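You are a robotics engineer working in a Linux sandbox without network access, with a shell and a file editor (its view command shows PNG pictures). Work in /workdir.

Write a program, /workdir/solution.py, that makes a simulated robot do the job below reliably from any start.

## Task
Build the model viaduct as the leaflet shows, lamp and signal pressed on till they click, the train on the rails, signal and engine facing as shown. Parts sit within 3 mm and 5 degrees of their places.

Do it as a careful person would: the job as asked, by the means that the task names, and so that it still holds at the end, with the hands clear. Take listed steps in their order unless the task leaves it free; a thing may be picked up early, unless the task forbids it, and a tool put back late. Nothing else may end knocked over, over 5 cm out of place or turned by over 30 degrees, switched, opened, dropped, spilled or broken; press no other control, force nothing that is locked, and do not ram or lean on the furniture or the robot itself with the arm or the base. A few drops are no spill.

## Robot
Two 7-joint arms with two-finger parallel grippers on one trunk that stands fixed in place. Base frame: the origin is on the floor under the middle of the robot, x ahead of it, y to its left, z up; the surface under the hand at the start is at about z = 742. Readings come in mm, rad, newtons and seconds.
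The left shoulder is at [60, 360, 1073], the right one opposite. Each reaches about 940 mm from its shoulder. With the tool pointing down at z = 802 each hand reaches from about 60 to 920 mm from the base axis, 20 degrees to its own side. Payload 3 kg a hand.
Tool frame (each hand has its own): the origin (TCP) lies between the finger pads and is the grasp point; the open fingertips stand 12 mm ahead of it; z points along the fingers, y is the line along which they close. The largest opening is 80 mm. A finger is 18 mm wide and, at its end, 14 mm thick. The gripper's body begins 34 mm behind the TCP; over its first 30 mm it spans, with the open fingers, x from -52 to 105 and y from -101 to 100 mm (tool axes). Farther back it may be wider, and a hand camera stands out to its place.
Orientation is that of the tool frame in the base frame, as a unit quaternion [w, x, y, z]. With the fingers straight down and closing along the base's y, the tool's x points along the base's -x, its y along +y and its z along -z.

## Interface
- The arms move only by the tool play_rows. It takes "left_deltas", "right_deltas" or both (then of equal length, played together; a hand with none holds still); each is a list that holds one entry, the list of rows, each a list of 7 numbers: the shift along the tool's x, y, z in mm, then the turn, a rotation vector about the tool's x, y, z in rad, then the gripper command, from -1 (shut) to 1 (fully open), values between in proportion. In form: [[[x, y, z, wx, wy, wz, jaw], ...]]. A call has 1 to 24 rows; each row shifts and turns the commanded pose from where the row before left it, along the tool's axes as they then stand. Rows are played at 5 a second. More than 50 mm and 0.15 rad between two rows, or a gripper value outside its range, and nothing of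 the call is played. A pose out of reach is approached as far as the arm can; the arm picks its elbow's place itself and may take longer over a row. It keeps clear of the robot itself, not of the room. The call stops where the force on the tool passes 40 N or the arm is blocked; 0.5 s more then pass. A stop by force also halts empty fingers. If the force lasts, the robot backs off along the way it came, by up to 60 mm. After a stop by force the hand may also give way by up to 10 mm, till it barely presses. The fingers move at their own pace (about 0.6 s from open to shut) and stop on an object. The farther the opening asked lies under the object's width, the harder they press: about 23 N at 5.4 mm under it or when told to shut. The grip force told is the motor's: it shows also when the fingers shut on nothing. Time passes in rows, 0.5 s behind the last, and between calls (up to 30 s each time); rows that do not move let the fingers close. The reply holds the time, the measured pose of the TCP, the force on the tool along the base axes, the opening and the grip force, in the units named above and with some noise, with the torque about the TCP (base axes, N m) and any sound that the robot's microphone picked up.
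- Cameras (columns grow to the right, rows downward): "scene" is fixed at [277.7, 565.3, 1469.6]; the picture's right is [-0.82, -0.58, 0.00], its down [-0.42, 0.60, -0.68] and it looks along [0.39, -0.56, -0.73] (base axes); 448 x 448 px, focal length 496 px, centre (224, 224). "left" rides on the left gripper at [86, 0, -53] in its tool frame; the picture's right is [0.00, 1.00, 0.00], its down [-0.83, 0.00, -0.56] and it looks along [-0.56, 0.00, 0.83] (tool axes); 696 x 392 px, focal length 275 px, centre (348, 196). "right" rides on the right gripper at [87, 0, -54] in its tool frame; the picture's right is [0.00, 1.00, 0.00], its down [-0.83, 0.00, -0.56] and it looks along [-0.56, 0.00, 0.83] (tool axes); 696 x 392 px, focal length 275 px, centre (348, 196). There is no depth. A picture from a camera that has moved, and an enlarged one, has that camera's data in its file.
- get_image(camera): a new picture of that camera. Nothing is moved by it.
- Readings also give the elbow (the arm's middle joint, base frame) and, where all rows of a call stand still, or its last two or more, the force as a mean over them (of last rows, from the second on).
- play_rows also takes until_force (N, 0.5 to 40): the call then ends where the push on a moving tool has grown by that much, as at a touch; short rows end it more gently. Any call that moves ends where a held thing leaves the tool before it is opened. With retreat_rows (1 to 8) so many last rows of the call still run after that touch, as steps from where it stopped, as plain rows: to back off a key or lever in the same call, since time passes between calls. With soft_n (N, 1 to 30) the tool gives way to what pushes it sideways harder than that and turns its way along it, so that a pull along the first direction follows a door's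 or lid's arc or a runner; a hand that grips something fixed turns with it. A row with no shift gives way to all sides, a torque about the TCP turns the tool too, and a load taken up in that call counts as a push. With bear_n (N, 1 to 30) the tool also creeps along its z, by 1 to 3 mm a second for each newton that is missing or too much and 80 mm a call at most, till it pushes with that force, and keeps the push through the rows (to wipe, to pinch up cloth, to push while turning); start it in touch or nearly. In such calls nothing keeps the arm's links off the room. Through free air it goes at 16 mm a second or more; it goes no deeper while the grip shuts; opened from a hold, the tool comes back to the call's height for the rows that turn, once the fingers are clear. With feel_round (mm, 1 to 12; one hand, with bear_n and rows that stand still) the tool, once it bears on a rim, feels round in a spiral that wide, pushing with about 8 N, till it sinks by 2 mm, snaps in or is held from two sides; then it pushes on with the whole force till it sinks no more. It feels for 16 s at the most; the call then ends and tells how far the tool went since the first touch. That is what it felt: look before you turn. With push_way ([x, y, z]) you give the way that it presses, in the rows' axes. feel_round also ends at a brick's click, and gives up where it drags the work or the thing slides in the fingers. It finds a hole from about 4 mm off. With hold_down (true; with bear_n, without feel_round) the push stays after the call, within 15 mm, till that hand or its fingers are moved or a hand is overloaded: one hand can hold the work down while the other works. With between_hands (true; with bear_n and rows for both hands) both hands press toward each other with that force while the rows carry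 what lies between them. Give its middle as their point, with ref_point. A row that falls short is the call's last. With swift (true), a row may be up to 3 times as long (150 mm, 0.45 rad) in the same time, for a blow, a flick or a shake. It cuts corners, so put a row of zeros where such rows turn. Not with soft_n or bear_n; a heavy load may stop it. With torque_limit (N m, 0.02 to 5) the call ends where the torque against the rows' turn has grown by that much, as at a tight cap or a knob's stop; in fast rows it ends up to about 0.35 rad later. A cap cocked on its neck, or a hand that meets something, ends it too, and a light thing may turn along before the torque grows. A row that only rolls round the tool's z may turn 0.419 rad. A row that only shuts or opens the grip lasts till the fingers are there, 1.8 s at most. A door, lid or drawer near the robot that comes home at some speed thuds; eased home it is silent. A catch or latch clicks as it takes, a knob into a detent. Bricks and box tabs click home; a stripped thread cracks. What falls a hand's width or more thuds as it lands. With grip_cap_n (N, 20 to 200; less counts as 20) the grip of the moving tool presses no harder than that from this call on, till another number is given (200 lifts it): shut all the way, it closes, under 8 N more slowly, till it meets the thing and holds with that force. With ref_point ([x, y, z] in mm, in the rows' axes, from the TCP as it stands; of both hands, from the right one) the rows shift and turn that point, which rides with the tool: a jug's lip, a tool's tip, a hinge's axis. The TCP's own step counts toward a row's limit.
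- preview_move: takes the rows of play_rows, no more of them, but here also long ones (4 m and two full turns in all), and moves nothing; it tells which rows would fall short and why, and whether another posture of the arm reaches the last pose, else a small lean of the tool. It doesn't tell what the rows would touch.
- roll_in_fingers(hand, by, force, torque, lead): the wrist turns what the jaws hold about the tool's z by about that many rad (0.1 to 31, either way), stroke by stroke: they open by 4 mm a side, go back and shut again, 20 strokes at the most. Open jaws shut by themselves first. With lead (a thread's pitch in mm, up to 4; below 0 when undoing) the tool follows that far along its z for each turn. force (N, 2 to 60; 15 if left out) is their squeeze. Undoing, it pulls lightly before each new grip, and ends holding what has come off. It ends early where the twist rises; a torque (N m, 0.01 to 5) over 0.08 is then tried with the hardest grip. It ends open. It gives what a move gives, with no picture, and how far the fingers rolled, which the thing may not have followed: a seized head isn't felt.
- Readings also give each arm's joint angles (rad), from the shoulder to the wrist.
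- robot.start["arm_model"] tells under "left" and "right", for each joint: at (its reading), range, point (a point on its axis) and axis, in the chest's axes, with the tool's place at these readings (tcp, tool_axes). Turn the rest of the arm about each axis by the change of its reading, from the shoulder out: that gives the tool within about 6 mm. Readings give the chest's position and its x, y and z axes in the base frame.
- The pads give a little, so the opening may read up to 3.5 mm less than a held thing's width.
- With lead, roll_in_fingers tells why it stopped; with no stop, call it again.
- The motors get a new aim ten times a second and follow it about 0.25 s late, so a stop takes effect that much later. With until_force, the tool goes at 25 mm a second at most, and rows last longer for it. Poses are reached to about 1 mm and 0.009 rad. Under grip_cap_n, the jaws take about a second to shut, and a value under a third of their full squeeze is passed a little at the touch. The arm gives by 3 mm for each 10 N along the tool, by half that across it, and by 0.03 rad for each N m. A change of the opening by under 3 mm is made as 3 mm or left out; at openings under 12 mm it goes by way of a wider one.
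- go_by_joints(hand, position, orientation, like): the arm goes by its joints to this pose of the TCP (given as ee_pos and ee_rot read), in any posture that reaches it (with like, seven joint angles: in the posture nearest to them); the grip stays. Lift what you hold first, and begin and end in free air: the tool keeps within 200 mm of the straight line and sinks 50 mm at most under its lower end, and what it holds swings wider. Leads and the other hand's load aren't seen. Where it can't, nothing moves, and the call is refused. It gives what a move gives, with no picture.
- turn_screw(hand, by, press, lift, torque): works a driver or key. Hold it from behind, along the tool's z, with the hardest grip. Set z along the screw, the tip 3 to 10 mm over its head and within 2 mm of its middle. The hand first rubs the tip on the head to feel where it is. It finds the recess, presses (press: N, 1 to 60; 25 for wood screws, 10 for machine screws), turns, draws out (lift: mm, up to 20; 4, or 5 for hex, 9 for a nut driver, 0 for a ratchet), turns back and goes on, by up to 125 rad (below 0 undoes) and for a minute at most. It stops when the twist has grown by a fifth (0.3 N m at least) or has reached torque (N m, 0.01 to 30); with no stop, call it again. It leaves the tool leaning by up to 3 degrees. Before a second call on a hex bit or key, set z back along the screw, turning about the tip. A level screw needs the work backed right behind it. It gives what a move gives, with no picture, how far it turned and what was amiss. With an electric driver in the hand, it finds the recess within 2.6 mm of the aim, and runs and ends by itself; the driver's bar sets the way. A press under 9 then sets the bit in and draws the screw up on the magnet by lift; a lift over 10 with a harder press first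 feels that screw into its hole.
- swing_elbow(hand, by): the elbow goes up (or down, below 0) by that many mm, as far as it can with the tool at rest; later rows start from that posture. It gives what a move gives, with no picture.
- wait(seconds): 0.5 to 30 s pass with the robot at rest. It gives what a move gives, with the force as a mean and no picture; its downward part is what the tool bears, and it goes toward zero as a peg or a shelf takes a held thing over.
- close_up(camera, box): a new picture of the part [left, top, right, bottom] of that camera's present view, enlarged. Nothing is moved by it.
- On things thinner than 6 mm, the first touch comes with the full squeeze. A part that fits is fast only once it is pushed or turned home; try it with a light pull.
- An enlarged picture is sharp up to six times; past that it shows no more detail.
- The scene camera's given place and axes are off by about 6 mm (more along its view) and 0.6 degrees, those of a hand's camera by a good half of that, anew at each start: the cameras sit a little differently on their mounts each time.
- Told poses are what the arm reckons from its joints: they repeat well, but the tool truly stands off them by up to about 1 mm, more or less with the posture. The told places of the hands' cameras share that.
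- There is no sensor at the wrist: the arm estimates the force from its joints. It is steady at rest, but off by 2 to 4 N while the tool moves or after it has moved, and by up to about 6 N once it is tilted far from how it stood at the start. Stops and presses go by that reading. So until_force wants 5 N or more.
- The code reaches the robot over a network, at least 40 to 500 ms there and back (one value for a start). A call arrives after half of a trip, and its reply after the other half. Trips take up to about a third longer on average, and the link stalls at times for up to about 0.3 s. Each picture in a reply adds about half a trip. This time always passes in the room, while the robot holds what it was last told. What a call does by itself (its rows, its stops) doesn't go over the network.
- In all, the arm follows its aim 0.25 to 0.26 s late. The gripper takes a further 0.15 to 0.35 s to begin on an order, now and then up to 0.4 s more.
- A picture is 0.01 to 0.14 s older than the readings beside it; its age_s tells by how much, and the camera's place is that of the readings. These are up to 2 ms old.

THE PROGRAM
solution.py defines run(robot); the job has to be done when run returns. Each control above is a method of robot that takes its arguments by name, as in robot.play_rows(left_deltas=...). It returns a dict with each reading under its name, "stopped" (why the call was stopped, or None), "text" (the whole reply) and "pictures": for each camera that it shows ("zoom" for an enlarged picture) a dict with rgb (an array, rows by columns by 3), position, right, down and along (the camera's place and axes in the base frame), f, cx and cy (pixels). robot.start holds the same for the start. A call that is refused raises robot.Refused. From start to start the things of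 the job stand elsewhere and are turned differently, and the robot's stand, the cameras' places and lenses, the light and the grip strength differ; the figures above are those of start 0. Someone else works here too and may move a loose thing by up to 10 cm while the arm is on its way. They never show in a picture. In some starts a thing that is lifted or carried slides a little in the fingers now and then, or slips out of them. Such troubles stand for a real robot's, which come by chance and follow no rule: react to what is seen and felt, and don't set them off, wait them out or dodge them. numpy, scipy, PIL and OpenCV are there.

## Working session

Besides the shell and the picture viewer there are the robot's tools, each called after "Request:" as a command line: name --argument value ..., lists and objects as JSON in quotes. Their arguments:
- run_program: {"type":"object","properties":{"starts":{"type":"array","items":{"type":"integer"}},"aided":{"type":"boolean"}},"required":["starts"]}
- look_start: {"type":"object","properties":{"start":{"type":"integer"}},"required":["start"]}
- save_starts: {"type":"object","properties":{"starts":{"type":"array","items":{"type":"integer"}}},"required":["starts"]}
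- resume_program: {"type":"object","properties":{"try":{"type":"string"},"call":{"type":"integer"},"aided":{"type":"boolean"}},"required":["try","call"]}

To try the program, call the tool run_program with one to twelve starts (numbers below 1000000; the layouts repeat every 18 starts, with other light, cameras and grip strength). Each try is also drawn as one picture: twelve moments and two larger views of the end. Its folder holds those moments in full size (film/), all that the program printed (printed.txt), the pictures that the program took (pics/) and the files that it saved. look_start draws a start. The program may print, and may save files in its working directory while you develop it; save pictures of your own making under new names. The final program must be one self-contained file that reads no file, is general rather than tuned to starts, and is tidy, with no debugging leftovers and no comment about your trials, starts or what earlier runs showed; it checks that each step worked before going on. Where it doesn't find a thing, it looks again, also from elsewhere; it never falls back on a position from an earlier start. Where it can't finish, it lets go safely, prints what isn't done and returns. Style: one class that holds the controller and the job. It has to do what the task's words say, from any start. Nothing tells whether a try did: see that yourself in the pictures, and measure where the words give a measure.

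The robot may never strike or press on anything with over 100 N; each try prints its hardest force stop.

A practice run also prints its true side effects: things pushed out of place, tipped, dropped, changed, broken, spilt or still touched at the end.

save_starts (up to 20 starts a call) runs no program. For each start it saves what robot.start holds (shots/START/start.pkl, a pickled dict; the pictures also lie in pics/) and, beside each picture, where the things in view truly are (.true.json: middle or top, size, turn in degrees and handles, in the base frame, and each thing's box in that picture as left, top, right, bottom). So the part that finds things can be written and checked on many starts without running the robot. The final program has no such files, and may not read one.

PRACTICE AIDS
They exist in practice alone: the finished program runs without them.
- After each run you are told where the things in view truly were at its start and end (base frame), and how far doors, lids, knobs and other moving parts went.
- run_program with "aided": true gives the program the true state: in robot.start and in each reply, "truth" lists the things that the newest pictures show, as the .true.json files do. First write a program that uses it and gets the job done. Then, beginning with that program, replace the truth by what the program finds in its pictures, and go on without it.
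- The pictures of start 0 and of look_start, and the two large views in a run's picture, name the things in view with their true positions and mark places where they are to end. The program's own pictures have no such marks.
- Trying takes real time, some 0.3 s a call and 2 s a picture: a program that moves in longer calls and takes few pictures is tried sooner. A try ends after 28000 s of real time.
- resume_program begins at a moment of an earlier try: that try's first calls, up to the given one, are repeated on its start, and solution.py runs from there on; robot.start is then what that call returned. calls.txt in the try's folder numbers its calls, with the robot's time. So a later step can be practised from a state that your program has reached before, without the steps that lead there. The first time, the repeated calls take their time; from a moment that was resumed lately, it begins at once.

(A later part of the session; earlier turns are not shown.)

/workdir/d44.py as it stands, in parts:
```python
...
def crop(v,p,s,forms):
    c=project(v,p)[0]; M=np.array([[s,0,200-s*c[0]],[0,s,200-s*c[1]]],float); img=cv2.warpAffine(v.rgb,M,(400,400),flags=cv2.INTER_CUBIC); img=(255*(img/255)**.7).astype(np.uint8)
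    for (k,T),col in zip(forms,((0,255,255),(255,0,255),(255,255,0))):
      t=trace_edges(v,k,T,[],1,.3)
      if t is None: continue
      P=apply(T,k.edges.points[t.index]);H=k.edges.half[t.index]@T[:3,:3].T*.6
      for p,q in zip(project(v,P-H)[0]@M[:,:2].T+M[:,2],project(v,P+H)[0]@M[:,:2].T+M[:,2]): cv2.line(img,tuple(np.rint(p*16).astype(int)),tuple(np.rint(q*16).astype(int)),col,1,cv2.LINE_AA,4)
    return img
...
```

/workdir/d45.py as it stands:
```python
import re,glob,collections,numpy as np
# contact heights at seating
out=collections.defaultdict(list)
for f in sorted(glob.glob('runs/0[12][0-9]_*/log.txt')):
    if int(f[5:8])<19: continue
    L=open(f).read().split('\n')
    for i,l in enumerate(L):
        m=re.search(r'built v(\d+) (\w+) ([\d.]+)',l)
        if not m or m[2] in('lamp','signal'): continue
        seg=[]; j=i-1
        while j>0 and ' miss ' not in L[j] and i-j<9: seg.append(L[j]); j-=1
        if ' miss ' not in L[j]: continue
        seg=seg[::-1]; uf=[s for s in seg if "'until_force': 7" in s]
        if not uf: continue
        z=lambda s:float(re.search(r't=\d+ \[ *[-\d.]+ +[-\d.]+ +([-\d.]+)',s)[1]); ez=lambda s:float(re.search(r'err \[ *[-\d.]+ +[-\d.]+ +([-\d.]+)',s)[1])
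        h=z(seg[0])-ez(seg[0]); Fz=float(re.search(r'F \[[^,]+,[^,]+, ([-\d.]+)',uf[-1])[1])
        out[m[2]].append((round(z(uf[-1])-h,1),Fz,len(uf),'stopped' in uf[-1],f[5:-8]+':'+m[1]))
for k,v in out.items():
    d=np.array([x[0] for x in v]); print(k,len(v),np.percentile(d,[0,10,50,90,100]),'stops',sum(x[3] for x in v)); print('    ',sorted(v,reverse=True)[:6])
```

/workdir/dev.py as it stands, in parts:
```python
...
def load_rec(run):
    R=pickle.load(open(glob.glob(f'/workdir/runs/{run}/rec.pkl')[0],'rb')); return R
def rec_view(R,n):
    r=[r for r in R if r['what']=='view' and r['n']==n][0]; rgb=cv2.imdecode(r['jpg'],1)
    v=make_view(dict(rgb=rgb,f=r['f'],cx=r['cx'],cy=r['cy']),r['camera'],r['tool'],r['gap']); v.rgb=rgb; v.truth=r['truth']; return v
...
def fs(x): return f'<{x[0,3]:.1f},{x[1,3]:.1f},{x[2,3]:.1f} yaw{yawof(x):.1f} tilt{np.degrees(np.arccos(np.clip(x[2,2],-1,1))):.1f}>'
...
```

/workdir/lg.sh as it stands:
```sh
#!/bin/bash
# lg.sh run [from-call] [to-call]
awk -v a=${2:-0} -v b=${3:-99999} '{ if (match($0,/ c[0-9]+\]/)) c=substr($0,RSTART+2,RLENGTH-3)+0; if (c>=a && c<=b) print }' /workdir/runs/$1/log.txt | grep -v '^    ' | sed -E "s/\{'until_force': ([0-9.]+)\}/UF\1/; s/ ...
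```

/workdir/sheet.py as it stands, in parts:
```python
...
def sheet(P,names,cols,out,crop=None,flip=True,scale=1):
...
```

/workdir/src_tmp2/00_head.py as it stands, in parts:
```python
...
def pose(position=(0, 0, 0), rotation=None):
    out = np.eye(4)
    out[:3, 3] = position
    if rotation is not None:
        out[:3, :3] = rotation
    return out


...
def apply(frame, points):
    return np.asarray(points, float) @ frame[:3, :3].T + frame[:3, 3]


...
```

```bash
cd /workdir && python d45.py; sed -n 1,140p src/35_find.py
```

```text
abutment 48 [-10.4  -9.7  -9.2  -8.7  -8.3] stops 12
     [(-8.3, 5.1, 1, False, '021_start37:34'), (-8.4, 2.4, 1, False, '021_start44:28'), (-8.6, 6.1, 1, False, '029_start50:29'), (-8.6, 1.0, 1, True, '021_start53:24'), (-8.7, 4.7, 1, False, '019_start34:36'), (-8.7, 1.4, 1, True, '029_start53:24')]
pier 46 [-10.6   -9.75  -9.3   -8.9   -8.6 ] stops 9
     [(-8.6, 2.8, 1, True, '019_start33:34'), (-8.7, 4.2, 1, False, '019_start34:40'), (-8.7, 3.8, 1, False, '021_start53:32'), (-8.7, -1.2, 1, True, '021_start44:36'), (-8.9, 3.6, 1, False, '021_start50:33'), (-8.9, 1.8, 1, False, '029_start44:36')]
hut 23 [-10.7  -10.    -9.4   -8.36  -8.1 ] stops 8
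     [(-8.1, -1.1, 1, True, '019_start34:48'), (-8.2, -0.2, 1, True, '029_start30:56'), (-8.3, 5.5, 1, False, '021_start39:40'), (-8.6, 3.8, 1, False, '029_start44:48'), (-8.7, 5.0, 1, True, '021_start42:39'), (-9.0, -0.7, 1, True, '021_start38:45')]
arch 69 [-44.7  -43.62 -41.6  -40.98 -40.6 ] stops 2
     [(-40.6, 5.4, 2, False, '021_start39:48'), (-40.7, 5.3, 2, False, '021_start43:50'), (-40.7, 0.1, 2, True, '021_start38:53'), (-40.7, 0.0, 2, True, '021_start53:48'), (-40.8, 5.7, 2, False, '021_start38:49'), (-40.8, 2.7, 2, False, '019_start34:56')]
deck 23 [-11.   -10.38  -9.7   -9.02  -8.9 ] stops 2
     [(-8.9, 4.9, 1, False, '021_start42:55'), (-9.0, 4.5, 1, False, '021_start53:56'), (-9.0, -1.0, 1, True, '021_start50:57'), (-9.1, 1.4, 1, True, '021_start40:99'), (-9.3, 4.8, 1, False, '019_start27:59'), (-9.3, 3.8, 1, False, '029_start30:72')]
track 22 [-10.9  -10.58  -9.65  -8.82  -8.4 ] stops 2
     [(-8.4, 6.2, 1, False, '021_start42:59'), (-8.7, 4.8, 1, False, '019_start30:68'), (-8.8, 1.1, 1, True, '029_start37:64'), (-9.0, 4.7, 1, False, '021_start53:60'), (-9.3, 5.7, 1, False, '019_start28:79'), (-9.3, 4.8, 1, False, '019_start23:84')]
parapet 45 [-11.6  -11.08 -10.    -9.04  -7.7 ] stops 7
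     [(-7.7, 0.6, 2, True, '029_start40:72'), (-8.2, 4.4, 1, True, '021_start42:67'), (-8.3, 5.0, 1, True, '021_start42:63'), (-8.3, 2.1, 1, True, '019_start28:84'), (-9.0, 6.1, 1, False, '021_start38:73'), (-9.1, 5.5, 1, False, '029_start44:81')]
wagon 22 [-9.9  -9.69 -8.7  -7.91 -7.6 ] stops 6
     [(-7.6, 3.9, 1, True, '021_start50:223'), (-7.6, 2.7, 1, True, '019_start27:92'), (-7.9, 4.7, 1, False, '029_start47:98'), (-8.0, 6.4, 1, False, '021_start43:113'), (-8.1, 7.5, 1, False, '019_start33:106'), (-8.1, 4.4, 1, False, '021_start44:100')]
engine 21 [-11.2 -10.6  -9.5  -9.   -8.4] stops 4
     [(-8.4, 1.5, 1, True, '021_start53:93'), (-8.6, 2.0, 1, True, '019_start27:96'), (-9.0, 2.0, 1, True, '029_start53:95'), (-9.1, 6.9, 1, False, '019_start33:110'), (-9.1, 5.6, 1, False, '029_start44:123'), (-9.1, 5.5, 1, False, '021_start44:104')]
# ---------------------------------------------------------------- finding things in pictures

# Brightness, red over green and green over blue (logarithms, against the grey mat), then the leeway of each.
PAINTS = {
    'baize': (-0.1, -0.4, 0.14, 0.45, 0.15, 0.1),
    'ballast': (0.05, 0.08, 0.09, 0.55, 0.12, 0.11), 'black': (-0.6, 0.08, 0.04, 0.5, 0.12, 0.12),
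    'brass': (0.05, 0.17, 0.8, 0.45, 0.12, 0.3), 'brick': (-0.35, 0.6, 0.27, 0.45, 0.24, 0.15),
    'cream': (0.45, 0.06, 0.19, 0.45, 0.07, 0.08), 'dark green': (-0.45, -0.24, 0.16, 0.38, 0.13, 0.11),
    'door': (-0.55, -0.12, -0.04, 0.4, 0.16, 0.1), 'earth': (-0.3, 0.2, 0.27, 0.45, 0.12, 0.2),
    'glass': (0.42, 0.06, 0.42, 0.45, 0.11, 0.2), 'grass': (-0.04, -0.12, 0.75, 0.4, 0.1, 0.22),
    'green': (-0.35, -0.5, 0.5, 0.45, 0.18, 0.18), 'load': (-0.3, 0.2, 0.6, 0.9, 0.12, 0.7),
    'mat': (-0.03, 0.0, 0.0, 0.35, 0.06, 0.05), 'paper': (0.55, 0.02, 0.04, 0.5, 0.08, 0.09),
    'red': (-0.25, 0.72, 0.25, 0.4, 0.25, 0.22), 'scarlet': (-0.1, 0.95, 0.12, 0.45, 0.35, 0.15),
    'slate': (-0.25, -0.01, -0.04, 0.4, 0.08, 0.06), 'steel': (0.5, 0.0, 0.03, 0.45, 0.08, 0.08),
    'stone': (0.35, 0.13, 0.33, 0.45, 0.09, 0.15), 'wall': (0.1, 0.09, 0.14, 0.5, 0.1, 0.12),
    'water': (-0.05, -0.4, -0.07, 0.45, 0.15, 0.1), 'white': (0.55, 0.04, 0.11, 0.36, 0.08, 0.09),
    'wood': (0.45, 0.15, 0.28, 0.35, 0.07, 0.1), 'yellow': (-0.05, 0.27, 1.05, 0.5, 0.12, 0.3),
}
MAT_COLOUR = np.array([4.73, 0.10, 0.04], np.float32)
SHADOW_TINT = np.array([1, -0.12, -0.1], np.float32)
CELL = 2.0
MAT_SIZE = np.array([330, 760])
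LEAFLET_WIDTH = 420
# The marks that tell which way round a nearly symmetric part lies: their paint, and points on them.
MARKS = {'base': ('cream', [(-70 + x, -44 + y, 10) for x in (-8, 0, 8) for y in (-4, 4)]),
         'deck': ('brass', [(x, 21.5, z) for x in (-103, 103) for z in (18, 20, 21.5)])}
SLEEPERS = [(x, 0, 9) for x in range(-96, 97, 6)]


def tones(image):
    return np.stack([image.mean(-1), image[..., 0] - image[..., 1], image[..., 1] - image[..., 2]], -1)


def packed(colours):
    return np.rint(80 * colours + 110).clip(0, 255).astype(np.uint8)


def unpacked(colours):
    return (colours.astype(np.float32) - 110) / 80


def likeness(colours, paint, shade=0.0, shadow=0.0):
    """How well colours suit a paint, 0 to 1, on a face that should be 'shade' and may be 'shadow' darker than a top."""
    spec = np.array(PAINTS[paint], np.float32)
    miss = colours - spec[:3]
    miss[..., 0] += shade
    miss -= miss[..., :1].clip(-np.reshape(shadow, (-1, 1)), 0) * SHADOW_TINT
    return 1 / (1 + ((miss / spec[3:]) ** 2).sum(-1) ** 2 / 4)


def told_camera(picture):
    axes = np.column_stack([picture['right'], picture['down'], picture['along']])
    return pose(picture['position'], Rotation.from_matrix(axes).as_matrix())


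def make_view(picture, camera, tool, gap):
    """A hand's picture made ready for use: with its colours balanced on the grey mat, and the fingers masked."""
    image = np.ascontiguousarray(picture['rgb'], np.uint8)
    colours = tones(cv2.GaussianBlur(log_light(image), (0, 0), 1.0)) - MAT_COLOUR
    sparse = colours[::4, ::4].reshape(-1, 3)
    grey = sparse[(np.abs(sparse) < (0.4, 0.08, 0.07)).all(1)]
    if len(grey) > 0.1 * len(sparse):
        colours -= np.median(grey, axis=0)
    view = SimpleNamespace(image=image, colours=packed(colours), camera=camera, tool=tool, f=picture['f'],
                           centre=np.array([picture['cx'], picture['cy']]) - 0.5,
                           blockers=[(fingers(round(gap), 1.0), tool)], mask=np.full(image.shape[:2], 255, np.uint8))
    return masked(view, view.blockers)


def masked(view, bodies):
    """The view without the pixels that the (shape, pose) pairs cover."""
    mask = view.mask.copy()
    for form, frame in bodies:
        for s in form.solids:
            outline = cv2.convexHull(project(view, apply(frame, s.points))[0].clip(-2e4, 2e4).astype(np.int32))
            cv2.fillConvexPoly(mask, outline, 0)
    return SimpleNamespace(**{**vars(view), 'mask': mask})


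def plan_layer(views, area, z):
    """The pictures laid on the level plane at height z over area (x0, y0, x1, y1), in cells, rows along x.

    Gives the mean colour, the mean direction of edges (as cosine and sine of twice their normal's angle)
    and the number of pictures that show each cell.
    """
    rows, columns = int((area[2] - area[0]) / CELL), int((area[3] - area[1]) / CELL)
    colours, edges = np.zeros((rows, columns, 3), np.float32), np.zeros((rows, columns, 2), np.float32)
    count = np.zeros((rows, columns, 1), np.float32)
    fine = CELL / 2
    for view in views:
        origin = np.array([area[0] - fine / 2, area[1] - fine / 2, z]) - view.camera[:3, 3]
        lens = np.array([[view.f, 0, view.centre[0]], [0, view.f, view.centre[1]], [0, 0, 1]])
        warp = lens @ view.camera[:3, :3].T @ np.column_stack([fine * Y, fine * X, origin])
        flat, seen = (cv2.warpPerspective(image, warp, (2 * columns, 2 * rows), flags=cv2.INTER_LINEAR | cv2.WARP_INVERSE_MAP)
                      for image in (view.colours, view.mask))
        seen = cv2.erode((seen == 255).astype(np.uint8), np.ones((5, 5), np.uint8))
        left, top, width, height = cv2.boundingRect(seen[::2, ::2].copy())
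        if width == 0:
            continue
        cells, crop = np.s_[top:top + height, left:left + width], np.s_[2 * top:2 * (top + height), 2 * left:2 * (left + width)]
        flat = cv2.GaussianBlur(unpacked(flat[crop]), (0, 0), 0.7)
        dx, dy = (cv2.Sobel(flat, cv2.CV_32F, a, b, scale=0.25) for a, b in ((0, 1), (1, 0)))
        xx, xy, yy = (np.einsum('ijk,ijk->ij', a, b) for a, b in ((dx, dx), (dx, dy), (dy, dy)))
        direction = np.dstack([xx - yy, 2 * xy]) / (xx + yy + 0.14 ** 2)[..., None]
        weight = seen[crop][::2, ::2, None]
        colours[cells] += weight * flat[::2, ::2]
        edges[cells] += weight * cv2.GaussianBlur(direction, (0, 0), 1.1)[::2, ::2]
        count[cells] += weight
    return colours / np.maximum(count, 1), edges / np.maximum(count, 1), count[..., 0]


def look_from_above(kind, rest):
    """A few surface points with their paint, and edge points with their direction, that show from above."""
    back = inverse(rest)
    eye = apply(back, 5000 * Z)
    up = back[:3, 2]
    faces, edges = kind.faces, kind.edges
    spots = np.flatnonzero((faces.normals @ up > 0.5) & (faces.points @ up + rest[2, 3] < 100))
    for slant in (X, -X, Y, -Y):
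        spots = spots[~hidden(kind.planes, faces.points[spots], apply(back, 5000 * Z + 1200 * slant))]
    tops = (edges.normals @ up > 0.2).sum(1)
    flat = np.abs(unit(edges.half) @ up) < 0.9
    lines = np.flatnonzero(flat & ((tops == 1) | (tops == 2) & (edges.crisp == 1)) & (edges.points @ up + rest[2, 3] < 100))
    lines = lines[~hidden(kind.planes, edges.points[lines], eye)]
    random = np.random.default_rng(0)
    spots = random.permutation(spots)[:40]
    length = np.linalg.norm(edges.half[lines], axis=1)
    lines = random.choice(lines, min(len(lines), 70), replace=False, p=length / length.sum())
    points, along = edges.points[lines], edges.half[lines]
    if kind.name == 'track' and rest[2, 2] > 0.9:
        points, along = np.vstack([points[:40], SLEEPERS]), np.vstack([along[:40], [Y] * len(SLEEPERS)])
    along = along @ rest[:3, :3].T
    return apply(rest, faces.points[spots]), faces.paints[spots], apply(rest, points), np.arctan2(along[:, 1], along[:, 0]) + np.pi / 2


def likely_poses(layer, area, kind, rest, level, taken, count, depth):
    """The best matches (score, pose), seen from above, of a kind lying in one way on a top at height 'level'.

    Where its two ends differ, each third of the headings has its own best matches, so that both ways round are kept.
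    """
```

```bash
cd /workdir && W=220 ./lg.sh 029_start37 | grep -n -B22 -A3 'does not go in' | head -90
```

```text
373-[c311] play r 6 UF7 t=734 [597.2 -87.5 880.1] err [ 0.6 -0.6 0. ] 0.47 F [-0.1, -1.2, 0.9] gap 7.00 el 1332 STOP5
374-[c312] play r 4 t=735 [597. -86.7 891.1] err [0.4 0.2 0. ] 0.38 F [0.7, 0.0, -0.7] gap 7.00 el 1336 
375-[c313] play r 2 UF10 t=737 [596.6 -88.1 888.7] err [ 0.2 -0.1 0.7] 0.37 F [0.5, -0.2, 0.2] gap 7.00 el 1334 
376-[c314] load v73 parapet 0.95 <595.8,-85.8,862.9 yaw-86.9 tilt0.6> d [ 0.1 -0.8 0.8] [-0.4 -0. 0.1]
377-[c314] site v73 asm 0.78 <619.3,-82.0,741.6 yaw-86.5 tilt0.9> d [ 0.3 0.1 -0.1] [ 0. -0.3 -0. ]
378-[c314] miss [1.2 1.8 2.8]
379-[c315] play r 2 UF10 t=739 [596.3 -87.3 887. ] err [ 0.1 0.1 -0.1] 0.52 F [1.6, -1.0, 0.1] gap 7.00 el 1334 
380-[c316] load v74 parapet 0.89 <595.7,-84.6,861.6 yaw-86.8 tilt1.5> d [0.1 0.3 0.1] [-0.9 -0.2 0.1]
381-[c316] site v74 asm 0.78 <619.4,-82.0,741.5 yaw-86.6 tilt0.8> d [ 0.2 0.1 -0.1] [-0. -0.3 -0. ]
382-[c316] miss [1.3 0.6 2.5]
383-[c317] play r 1 UF10 t=742 [597.4 -87. 885.5] err [0.2 0.5 0.4] 0.41 F [-0.1, -1.6, 0.0] gap 7.00 el 1333 
384-[c318] play r 11 UF7 t=744 [597.7 -86.9 880.6] err [0.5 0.6 0. ] 0.69 F [0.2, -1.4, -0.4] gap 7.00 el 1332 STOP7
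385-[c319] play r 7 UF7 t=746 [597.2 -87.3 880.3] err [0. 0.2 0. ] 0.63 F [1.1, -1.0, -0.2] gap 7.00 el 1332 STOP5
386-[c320] play r 4 t=747 [597. -87.3 891.7] err [-0.2 0.2 0.4] 0.63 F [-0.3, -1.2, -1.0] gap 7.00 el 1335 
387-[c321] play r 2 UF10 t=749 [596.1 -88. 886.3] err [-0.2 -0. -0.6] 0.05 F [0.7, -0.5, -0.1] gap 7.00 el 1335 
388-[c322] load v75 parapet 0.59 <595.3,-84.8,860.9 yaw-86.2 tilt1.4> d [-0.1 -0.1 -0. ] [1. 0. 0.4]
389-[c322] site v75 asm 0.77 <619.4,-81.9,741.4 yaw-86.6 tilt0.8> d [ 0.2 0.3 -0.1] [-0. -0.3 -0. ]
390-[c322] miss [1.9 1.5 1.8]
391-[c323] play r 1 UF10 t=751 [597.8 -86.6 885.3] err [ 0.3 -0.2 -0.4] 0.16 F [-1.2, -1.0, -0.8] gap 7.00 el 1334 
392-[c324] play r 11 UF7 t=754 [597.7 -86.7 878.4] err [ 0.2 -0.3 0. ] 0.33 F [0.2, 0.5, 0.1] gap 7.00 el 1331 STOP10
393-[c325] play r 6 UF7 t=756 [597.8 -86.9 878.4] err [ 0.3 -0.5 0. ] 0.33 F [0.5, 0.5, 0.0] gap 7.00 el 1331 STOP6
394-[c326] play r 4 t=758 [597.7 -86.7 889.8] err [ 0.2 -0.3 0.4] 0.33 F [0.8, 0.4, 0.2] gap 7.00 el 1334 
395:[c326] MISHAP the parapet does not go in
396-[c327] play r 5 t=760 [597.7 -86.9 914.9] err [ 0.1 -0.4 0.3] 0.33 F [0.0, -0.5, -1.1] gap 7.00 el 1344 
397-[c328] play r 18 t=765 [ 402.9 -122.7 810.6] err [-0.7 0.2 -0. ] 0.55 F [-0.2, -0.9, -0.5] gap 7.00 el 1363 
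398-[c329] play r 21 UF6 t=770 [ 404. -122.6 767.1] err [0.5 0.3 0. ] 0.35 F [0.1, -1.5, -0.6] gap 7.00 el 1338 STOP19
```

```bash
cd /workdir && W=220 ./lg.sh 029_start37 296 312; W=220 ./lg.sh 029_start37 326 420 | grep -E 'site|load|miss|built|PLAN|MISHAP'; ls runs/029_start37; cat runs/029_start37/*.txt | grep -i -E 'parapet|deck|base' | grep -v '^\[' | head
```

```text
[c296] play r 4 UF10 t=699 [ 626.5 -332.3 803.9] err [-0.3 -0.8 0.1] 0.39 F [0.3, 1.0, 1.0] gap 17.00 el 1307 
[c297] play r 9 UF7 t=702 [ 628. -331.8 769.3] err [-0.1 -0.4 0.5] 0.25 F [0.3, -0.1, 0.8] gap 17.00 el 1286 
[c298] play r 1 t=703 [ 627.9 -331.8 769.5] err [-0.2 -0.4 0.7] 0.25 F [0.3, -0.2, 0.8] gap 7.00 el 1286 
[c299] play r 5 t=705 [ 628. -331.4 793.6] err [-0. 0.2 -0.5] 0.25 F [0.3, 0.1, 0.6] gap 7.00 el 1299 
[c300] play r 24 t=711 [ 520.1 -243.4 832. ] err [ 0.1 0.4 -0.4] 0.56 F [0.5, -0.6, 0.2] gap 6.80 el 1355 
[c301] play r 24 t=717 [491.2 -95.6 856.5] err [ 0.3 -0.3 -0.6] 0.35 F [0.1, -1.6, -0.2] gap 6.80 el 1359 
[c302] play r 5 t=719 [541.2 -88.6 906.2] err [ 0.3 0.6 -0.3] 0.26 F [-0.1, -0.5, -0.1] gap 6.80 el 1362 
[c303] load v70 parapet 0.91 <540.4,-86.3,879.3 yaw-86.9 tilt0.8> d [0.1 0.6 0.1] [ 0.3 -0.1 -0.1]
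[c303] site v70 asm 0.79 <619.4,-82.0,741.5 yaw-86.6 tilt0.8> d [ 0.3 0.2 -0.3] [-0. -0.2 -0.1]
[c304] play r 7 t=722 [596.2 -86.9 899.4] err [-0.1 0.1 -0.8] 0.25 F [0.9, -0.2, -0.6] gap 6.80 el 1339 
[c305] play r 5 UF10 t=724 [596.3 -87.3 889. ] err [ 0.1 -0.1 0.4] 0.51 F [0.0, -0.7, -0.3] gap 6.80 el 1335 
[c306] load v71 parapet 0.99 <595.7,-84.7,862.5 yaw-86.9 tilt2.4> d [0. 0.2 0.4] [-2.2 -0.1 -0. ]
[c306] site v71 asm 0.77 <619.3,-82.0,741.5 yaw-86.6 tilt0.8> d [ 0.2 0.2 -0.1] [-0. -0.2 -0.1]
[c306] miss [1.3 0.9 5.3]
[c307] play r 2 UF10 t=727 [596.8 -88.3 887.3] err [ 0.4 -0.4 -0.3] 0.50 F [0.3, -1.5, -0.5] gap 6.80 el 1335 
[c308] load v72 parapet 0.92 <596.3,-84.9,861.0 yaw-87.0 tilt0.7> d [-0. -0.1 -0. ] [ 0.2 -0. -0. ]
[c308] site v72 asm 0.78 <619.3,-81.9,741.5 yaw-86.6 tilt0.8> d [ 0.2 0.3 -0.1] [-0. -0.2 -0. ]
[c308] miss [0.8 1.2 0.6]
[c309] play r 1 UF10 t=729 [597.3 -87. 886.1] err [ 0.7 -0.1 -0.3] 0.39 F [-0.4, -0.3, -0.3] gap 6.80 el 1334 
[c310] play r 11 UF7 t=732 [597.1 -87.3 880.3] err [ 0.5 -0.4 0. ] 0.60 F [0.5, -0.5, 0.7] gap 6.80 el 1332 STOP9
[c311] play r 6 UF7 t=734 [597.2 -87.5 880.1] err [ 0.6 -0.6 0. ] 0.47 F [-0.1, -1.2, 0.9] gap 7.00 el 1332 STOP5
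[c312] play r 4 t=735 [597. -86.7 891.1] err [0.4 0.2 0. ] 0.38 F [0.7, 0.0, -0.7] gap 7.00 el 1336 
[c326] MISHAP the parapet does not go in
[c337] site v76 asm 0.84 <619.8,-82.4,741.3 yaw-86.5 tilt0.4> d [ 0. 0. -0.1] [-0. 0. -0.]
[c337] built v77 hut 0.71 <571.8,-14.3,751.5 yaw-85.6 tilt2.2> d [0.2 0.4 0. ] [ 1.7 -0.5 0.9]
[c337] PLAN parapet left cost 6.31 w 8.20 lean 15 15 from <400.5,-121.5,739.9 yaw119.2 tilt0.3> to slot
[c348] load v80 parapet 0.99 <542.9,-88.3,879.2 yaw93.7 tilt2.0> d [ 0.2 -0.2 -0. ] [ 1.7 -0. -0. ]
[c348] site v80 asm 0.84 <619.8,-83.1,741.7 yaw-87.0 tilt0.5> d [-0. 0.2 -0.2] [-0. 0.1 -0.1]
[c351] load v81 parapet 0.94 <598.4,-86.4,861.3 yaw93.3 tilt1.1> d [ 0.1 -0.5 -0.6] [ 0.5 -0.1 0. ]
[c351] site v81 asm 0.82 <619.7,-83.2,741.6 yaw-87.0 tilt0.5> d [-0.1 0.2 -0.1] [-0.1 0. -0.1]
[c351] miss [0.8 1.5 1.4]
[c356] built v82 parapet 0.67 <599.0,-85.2,850.1 yaw92.9 tilt0.1> d [ 0.5 0.1 -0.6] [-0.4 -0. -0.1]
[c356] PLAN lamp right cost 28.67 w 4.60 lean 4 4 from <771.1,-395.2,750.5 yaw109.5 tilt94.2> to <411.0,-18.5,748.1 yaw-130.5 tilt94.2>
[c366] load v84 lamp 0.86 <411.1,-17.4,770.4 yaw-131.7 tilt95.2> d [-0.1 -0. -0. ] [-0.2 0.5 0.2]
[c370] PLAN lamp right cost 19.94 w 4.60 lean 32 63 from <412.3,-18.1,748.1 yaw-128.3 tilt94.8> to <427.0,-0.0,740.0 yaw-60.0 tilt0.0>
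[c381] load v86 lamp 0.80 <425.6,0.5,764.6 yaw-60.1 tilt0.9> d [-0. -0.2 0.3] [0. 0.4 0.1]
[c385] PLAN lamp left cost 1.56 w 4.60 lean 15 14 from <426.7,-0.4,740.0 yaw-60.1 tilt0.8> to slot
[c394] load v88 lamp 0.77 <581.5,17.0,888.5 yaw-86.6 tilt1.6> d [ 0.1 -0.3 0.1] [ 0.9 0.1 -0.2]
[c394] site v88 asm 0.70 <620.1,-82.1,742.0 yaw-86.7 tilt0.8> d [ 0.1 -0. -0.1] [ 0. 0. -0.]
[c397] load v89 lamp 0.81 <636.2,21.2,870.3 yaw-86.6 tilt1.1> d [0. 0. 0.] [ 0.2 -0. -0.2]
[c397] site v89 asm 0.69 <619.8,-82.7,742.2 yaw-86.9 tilt0.7> d [-0.1 -0.2 0.1] [-0.1 -0. -0.2]
[c397] miss [0.8 0.5 0.8]
[c404] built v90 lamp 0.84 <637.2,20.9,856.3 yaw-85.2 tilt0.4> d [-0.1 0.1 -0.2] [ 0.2 -0.6 1.4]
[c404] PLAN signal right cost 20.45 w 4.60 lean 30 66 from <389.8,-273.7,748.4 yaw28.3 tilt95.5> to <430.8,0.0,740.0 yaw0.0 tilt0.0>
[c418] load v92 signal 0.74 <430.1,0.3,763.8 yaw0.2 tilt1.5> d [-0. -0.8 -0.8] [1.4 0. 0.5]
calls.txt
film
film.png
log.txt
pics
printed.txt
rec.pkl
solution.py
```

```bash
cd /workdir && cat dev.py; cat d44.py; grep -n "def sits_at" -A14 src/*.py; grep -n "def settle" -A22 src/35_find.py
```

```text
import pickle,sys,json,time,glob,os
for f in sorted(glob.glob('/workdir/'+os.environ.get('SRC','src')+'/*.py')): exec(compile(open(f).read(),f,'exec'))
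from PIL import Image
from sheet import sheet
np.set_printoptions(legacy='1.25',suppress=True,precision=2,linewidth=170)
def mkview(p,fix=np.eye(4)):
    R=np.array([p['right'],p['down'],p['along']]).T; U,_,V=np.linalg.svd(R)
    return SimpleNamespace(camera=pose(p['position'],U@V)@fix,f=p['f'],centre=np.array([p['cx'],p['cy']])-.5,rgb=p['rgb'],
        image=p["rgb"],blockers=[])
def overlay(v,form,T,others=(),img=None,col=(0,255,255)):
    img=v.rgb.copy() if img is None else img
    t=trace_edges(v,form,T,list(others),1,0.3)
    if t is None: return img
    P=apply(T,form.edges.points[t.index]);H=form.edges.half[t.index]@T[:3,:3].T*0.6
    for a,b in zip(project(v,P-H)[0],project(v,P+H)[0]):
        cv2.line(img,tuple(np.rint(a*16).astype(int)),tuple(np.rint(b*16).astype(int)),col,1,cv2.LINE_AA,4)
    return img
NAMES={'scenic river base':'base','tall brick abutment':'abutment','brick pier':'pier','long brick parapet':'parapet','brick arch':'arch','viaduct deck':'deck','railway track':'track','model steam engine':'engine','model coal wagon':'wagon','model lineside hut':'hut','model lamp post':'lamp','model railway signal':'signal'}
def things_of(tr): return tr['things'] if isinstance(tr,dict) else tr
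MOUNT=pose((86,0,-53),np.array([[0,1,0],[-.8273,0,-.5617],[-.5617,0,.8273]]).T)
def realview(p,M=np.eye(4),gap=80):
    cam=told_camera(p); v=make_view(p,cam@M,cam@inverse(MOUNT),gap); v.rgb=p['rgb']; return v
def note(*a,**k): pass
note_state=note_play=note_view=note_fit=note_world=note_plan=note
def load_rec(run):
    R=pickle.load(open(glob.glob(f'/workdir/runs/{run}/rec.pkl')[0],'rb')); return R
def rec_view(R,n):
    r=[r for r in R if r['what']=='view' and r['n']==n][0]; rgb=cv2.imdecode(r['jpg'],1)
    v=make_view(dict(rgb=rgb,f=r['f'],cx=r['cx'],cy=r['cy']),r['camera'],r['tool'],r['gap']); v.rgb=rgb; v.truth=r['truth']; return v
def yawof(T): return np.degrees(np.arctan2(T[1,0],T[0,0]))
def restored(run, call=99999):
    R=load_rec(run); r=[r for r in R if r['what']=='state' and r['call']<=call][-1]; st=pickle.loads(r['blob']); start=st.pop('start')
    for p in start['pictures'].values(): p['rgb']=np.zeros(p['rgb'],np.uint8)
    B=ViaductBuilder(SimpleNamespace(start=start)); B.base.frame=st.pop('base')
    for p,(frame,slot,seen,early,*more) in zip(B.parts,st.pop('parts')):
        p.frame,p.last_seen,p.early_moves=frame,seen,early; p.pressed=bool(more and more[0])
        if slot is not None: p.slot=B.slots[slot]; p.slot.part=p
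    vars(B).update(st); B.call=r['call']; return B
def fs(x): return f'<{x[0,3]:.1f},{x[1,3]:.1f},{x[2,3]:.1f} yaw{yawof(x):.1f} tilt{np.degrees(np.arccos(np.clip(x[2,2],-1,1))):.1f}>'
def why(B,part,n=5,maxlean=70):
    kind=part.kind; gs=grasps_of(kind,part.frame); out=[]
    clouds={'fix':B.fixtures,'own':apply(part.frame,kind.skin)}
    for i,(k,T) in enumerate(B.things([part])):
        if np.linalg.norm(T[:3,3]-part.frame[:3,3])<300: clouds[k.name+str(i)]=apply(T,k.skin)
    for g in gs:
        t=part.frame@g.frame; lean=np.degrees(np.arccos(-t[2,2]))
        if lean>maxlean or abs(t[2,1])>.2: continue
        room=[solve_arm(a,[t])[1][0] for a in B.arms.values()]
        res={n:hand_gaps(t,g.opening,c) for n,c in clouds.items()}
        out.append((min(min(r[0],r[1]-2.7) for r in res.values()),f"w{g.width} lean{lean:.0f} yaw{yawof(t):.0f} room{np.array(room)} low{height_over_table(fingers(g.opening),t):.1f} "+str({n:np.array(r) for n,r in res.items() if r[0]<.5 or r[1]<3})))
    print(kind.name,fs(part.frame),len(gs),B.mat)
    for o in sorted(out,key=lambda o:-o[0])[:n]: print('   ',o[1])
def topview(B,name='v/top.png',extra=()):
    s=1.3; img=np.full((int(760*s),int(1000*s),3),235,np.uint8)
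    px=lambda P:np.rint(np.c_[(500-P[:,1])*s,(1050-P[:,0])*s]).astype(np.int32)
    n,r,f,l=B.mat; cv2.fillConvexPoly(img,px(np.array([[n,r],[f,r],[f,l],[n,l]])),(170,170,170))
    for p in px(B.fixtures[::3]): cv2.circle(img,tuple(p),1,(0,0,255),-1)
    for k,T in [*B.things(),*extra]:
        for so in k.solids: cv2.polylines(img,[cv2.convexHull(px(apply(T,so.points)))],True,(0,0,0),1)
        cv2.putText(img,getattr(k,'name','')[:4],tuple(px(T[None,:3,3])[0]+8),0,.4,(200,0,0),1)
    Image.fromarray(img).save(name)
RUNOF={**{s:f'015_start{s}' for s in (2,3,4,5)},**{s:f'017_start{s}' for s in (0,1,7,8,10,13)},**{s:f'018_start{s}' for s in (6,9,11,12,14,15,16,17)}}
def surveyed(s):
    R=load_rec(RUNOF[s]); return restored(RUNOF[s],[r for r in R if r['what']=='state'][0]['call'])
def world(s):
    B=surveyed(s); *fr,B.fixtures,B.mat=pickle.load(open(f'/workdir/v/world{s}.pkl','rb'))
    for p,f in zip(B.parts,fr): p.frame=f
    return B
from dev import *
run='029_start40'; R=load_rec(run); K=make_kit(); k=K['parapet']; ims={}
def crop(v,p,s,forms):
    c=project(v,p)[0]; M=np.array([[s,0,200-s*c[0]],[0,s,200-s*c[1]]],float); img=cv2.warpAffine(v.rgb,M,(400,400),flags=cv2.INTER_CUBIC); img=(255*(img/255)**.7).astype(np.uint8)
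    for (k,T),col in zip(forms,((0,255,255),(255,0,255),(255,255,0))):
      t=trace_edges(v,k,T,[],1,.3)
      if t is None: continue
      P=apply(T,k.edges.points[t.index]);H=k.edges.half[t.index]@T[:3,:3].T*.6
      for p,q in zip(project(v,P-H)[0]@M[:,:2].T+M[:,2],project(v,P+H)[0]@M[:,:2].T+M[:,2]): cv2.line(img,tuple(np.rint(p*16).astype(int)),tuple(np.rint(q*16).astype(int)),col,1,cv2.LINE_AA,4)
    return img
if __name__=='__main__':
  for n in (69,70,71):
    v=rec_view(R,n); r=[r for r in R if r.get('n')==n and r.get('name')=='parapet'][0]; forms=[(k,r['frame'])]
    s=[r for r in R if r.get('n')==n and r['what']=='site']
    if s: forms.append((K['deck'],s[0]['frame']@pose((0,0,99))))
    for e in (85,-85): ims[f'{n} {e}']=crop(v,apply(r['frame'],(e,0,8)),3 if e>0 else 5,forms)
  sheet(ims,list(ims),3,'v/fit.png')
src/10_solids.py:185:def sits_at(kind, frame, goal):
src/10_solids.py-186-    """Whether a part sits at a pose, or at one that looks the same. A long part's ends, which are in a pocket, are hard to see."""
src/10_solids.py-187-    if kind.name == 'lamp':
src/10_solids.py-188-        goal = upright_like(goal, frame)
src/10_solids.py-189-    miss = apply(inverse(goal) @ frame, kind.centre) - kind.centre
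src/10_solids.py-190-    near = np.linalg.norm(miss * (0.4 if kind.radius > 70 else 1, 1, 1)) < 2.7
src/10_solids.py-191-    return near and min(angle_between(frame, goal @ twin) for twin in kind.symmetry) < 4.5
src/10_solids.py-192-
src/10_solids.py-193-
src/10_solids.py-194-def nearest_twin(kind, goal, frame):
src/10_solids.py-195-    """Of the poses in which a part looks as it does at the goal, the one nearest to a given pose."""
src/10_solids.py-196-    return min((goal @ twin for twin in kind.symmetry), key=partial(angle_between, frame))
217:def settle(views, kind, frame, others, reach=4.0, loose=1.0):
218-    """Fits a thing that rests on a top to the pictures; gives its pose and how sure that is, 0 to 1.
219-
220-    'loose' scales how far its height and lean may give. In being sure, each picture is allowed a small error of its own.
221-    """
222-    start = slide_to_edges(views, kind, frame, others, level_moves(kind, reach), reach)
223-    lean = loose * (1.5 if kind.radius < 70 else 0.6)
224-    stiffness = stiffness_of((reach, reach, 0.7 * loose), (lean, lean, 1.25 * reach))
225-    frame, support, _ = snap_to_edges(views, kind, start, others, stiffness, spreads=(1.5, 0.8, 0.4))
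226-    if len(views) < 2:
227-        return frame, sureness_of(support, *colour_match(views, kind, frame, others))
228-    verdicts = []
229-    for view in views:
230-        own, support, _ = snap_to_edges([view], kind, frame, others, stiffness_of((1, 1, 0.5), (0.5, 0.5, 1)), spreads=(0.8, 0.4))
231-        verdicts.append((support, *colour_match([view], kind, own, others)))
232-    supports, colours, showing = np.array(verdicts).T
233-    return frame, np.average(sureness_of(supports, colours, showing.max()), weights=showing ** 2 + 1e-6)
234-
235-
236:def settle_lengthwise(views, kind, frame, others, loose=1.0):
237-    """As settle, but a long part, whose ends tell little, is tried at several places along its length."""
238-    frame, sureness = settle(views, kind, frame, others, loose=loose)
239-    shifts = (-24, -16, -8, 8, 16, 24) if kind.radius > 70 and sureness > 0.15 else ()
240-    tries = [settle(views, kind, frame @ pose(shift * X), others, loose=loose) for shift in shifts]
241-    best = max(tries, key=lambda item: item[1], default=(frame, sureness))
242-    return best if best[1] > sureness + 0.1 else (frame, sureness)
243-
244-
245-def best_views(views, point, count=3):
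246-    """The pictures that show a point largest and nearest to their middle."""
247-    def worth(view):
248-        pixel, depth = project(view, point)
249-        edge = min(*pixel, *(np.array(view.image.shape[1::-1]) - pixel))
250-        return min(edge * depth / view.f, 40) * view.f / depth
251-    return sorted((view for view in views if worth(view) > 0), key=worth, reverse=True)[:count]
252-
253-
254-def right_way_round(views, kind, frame):
255-    """Of a nearly symmetric part's two headings, the one in which its marks show."""
256-    if kind.name not in MARKS:
257-        return frame
258-    paint, marks = MARKS[kind.name]
```

```bash
cd /workdir && export OMP_NUM_THREADS=1 OPENBLAS_NUM_THREADS=1 && cat > d46.py <<'E'
from d44 import *
R=load_rec('029_start37'); ims={}
for n in (70,72,81):
    v=rec_view(R,n); r=[r for r in R if r.get('n')==n and r.get('name')=='parapet'][0]
    s=[r for r in R if r.get('n')==n and r['what']=='site'][0]
    print(n,[m for m,p in s['members']], fs(s['frame']@pose((0,-21.5,109))), v.rgb.shape)
    forms=[(k,r['frame']),(K['deck'],s['frame']@pose((0,0,99)))]
    ims[f'{n}']=crop(v,apply(s['frame'],(0,0,114)),0.45,forms)
    for e in (100,-100): ims[f'{n} {e}']=crop(v,apply(s['frame'],(e,-12,114)),1.5,forms)
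sheet(ims,list(ims),3,'v/fit.png')
E
python d46.py
```

```text
70 ['abutment', 'abutment', 'arch', 'arch', 'arch', 'deck', 'track', 'parapet'] <596.5,-83.8,850.2 yaw-86.6 tilt0.8> (392, 696, 3)
72 ['abutment', 'abutment', 'arch', 'arch', 'arch', 'deck', 'track', 'parapet'] <596.5,-83.8,850.3 yaw-86.6 tilt0.8> (392, 696, 3)
81 ['abutment', 'abutment', 'arch', 'arch', 'arch', 'deck', 'track', 'parapet'] <598.5,-85.2,850.7 yaw-87.0 tilt0.5> (392, 696, 3)
```

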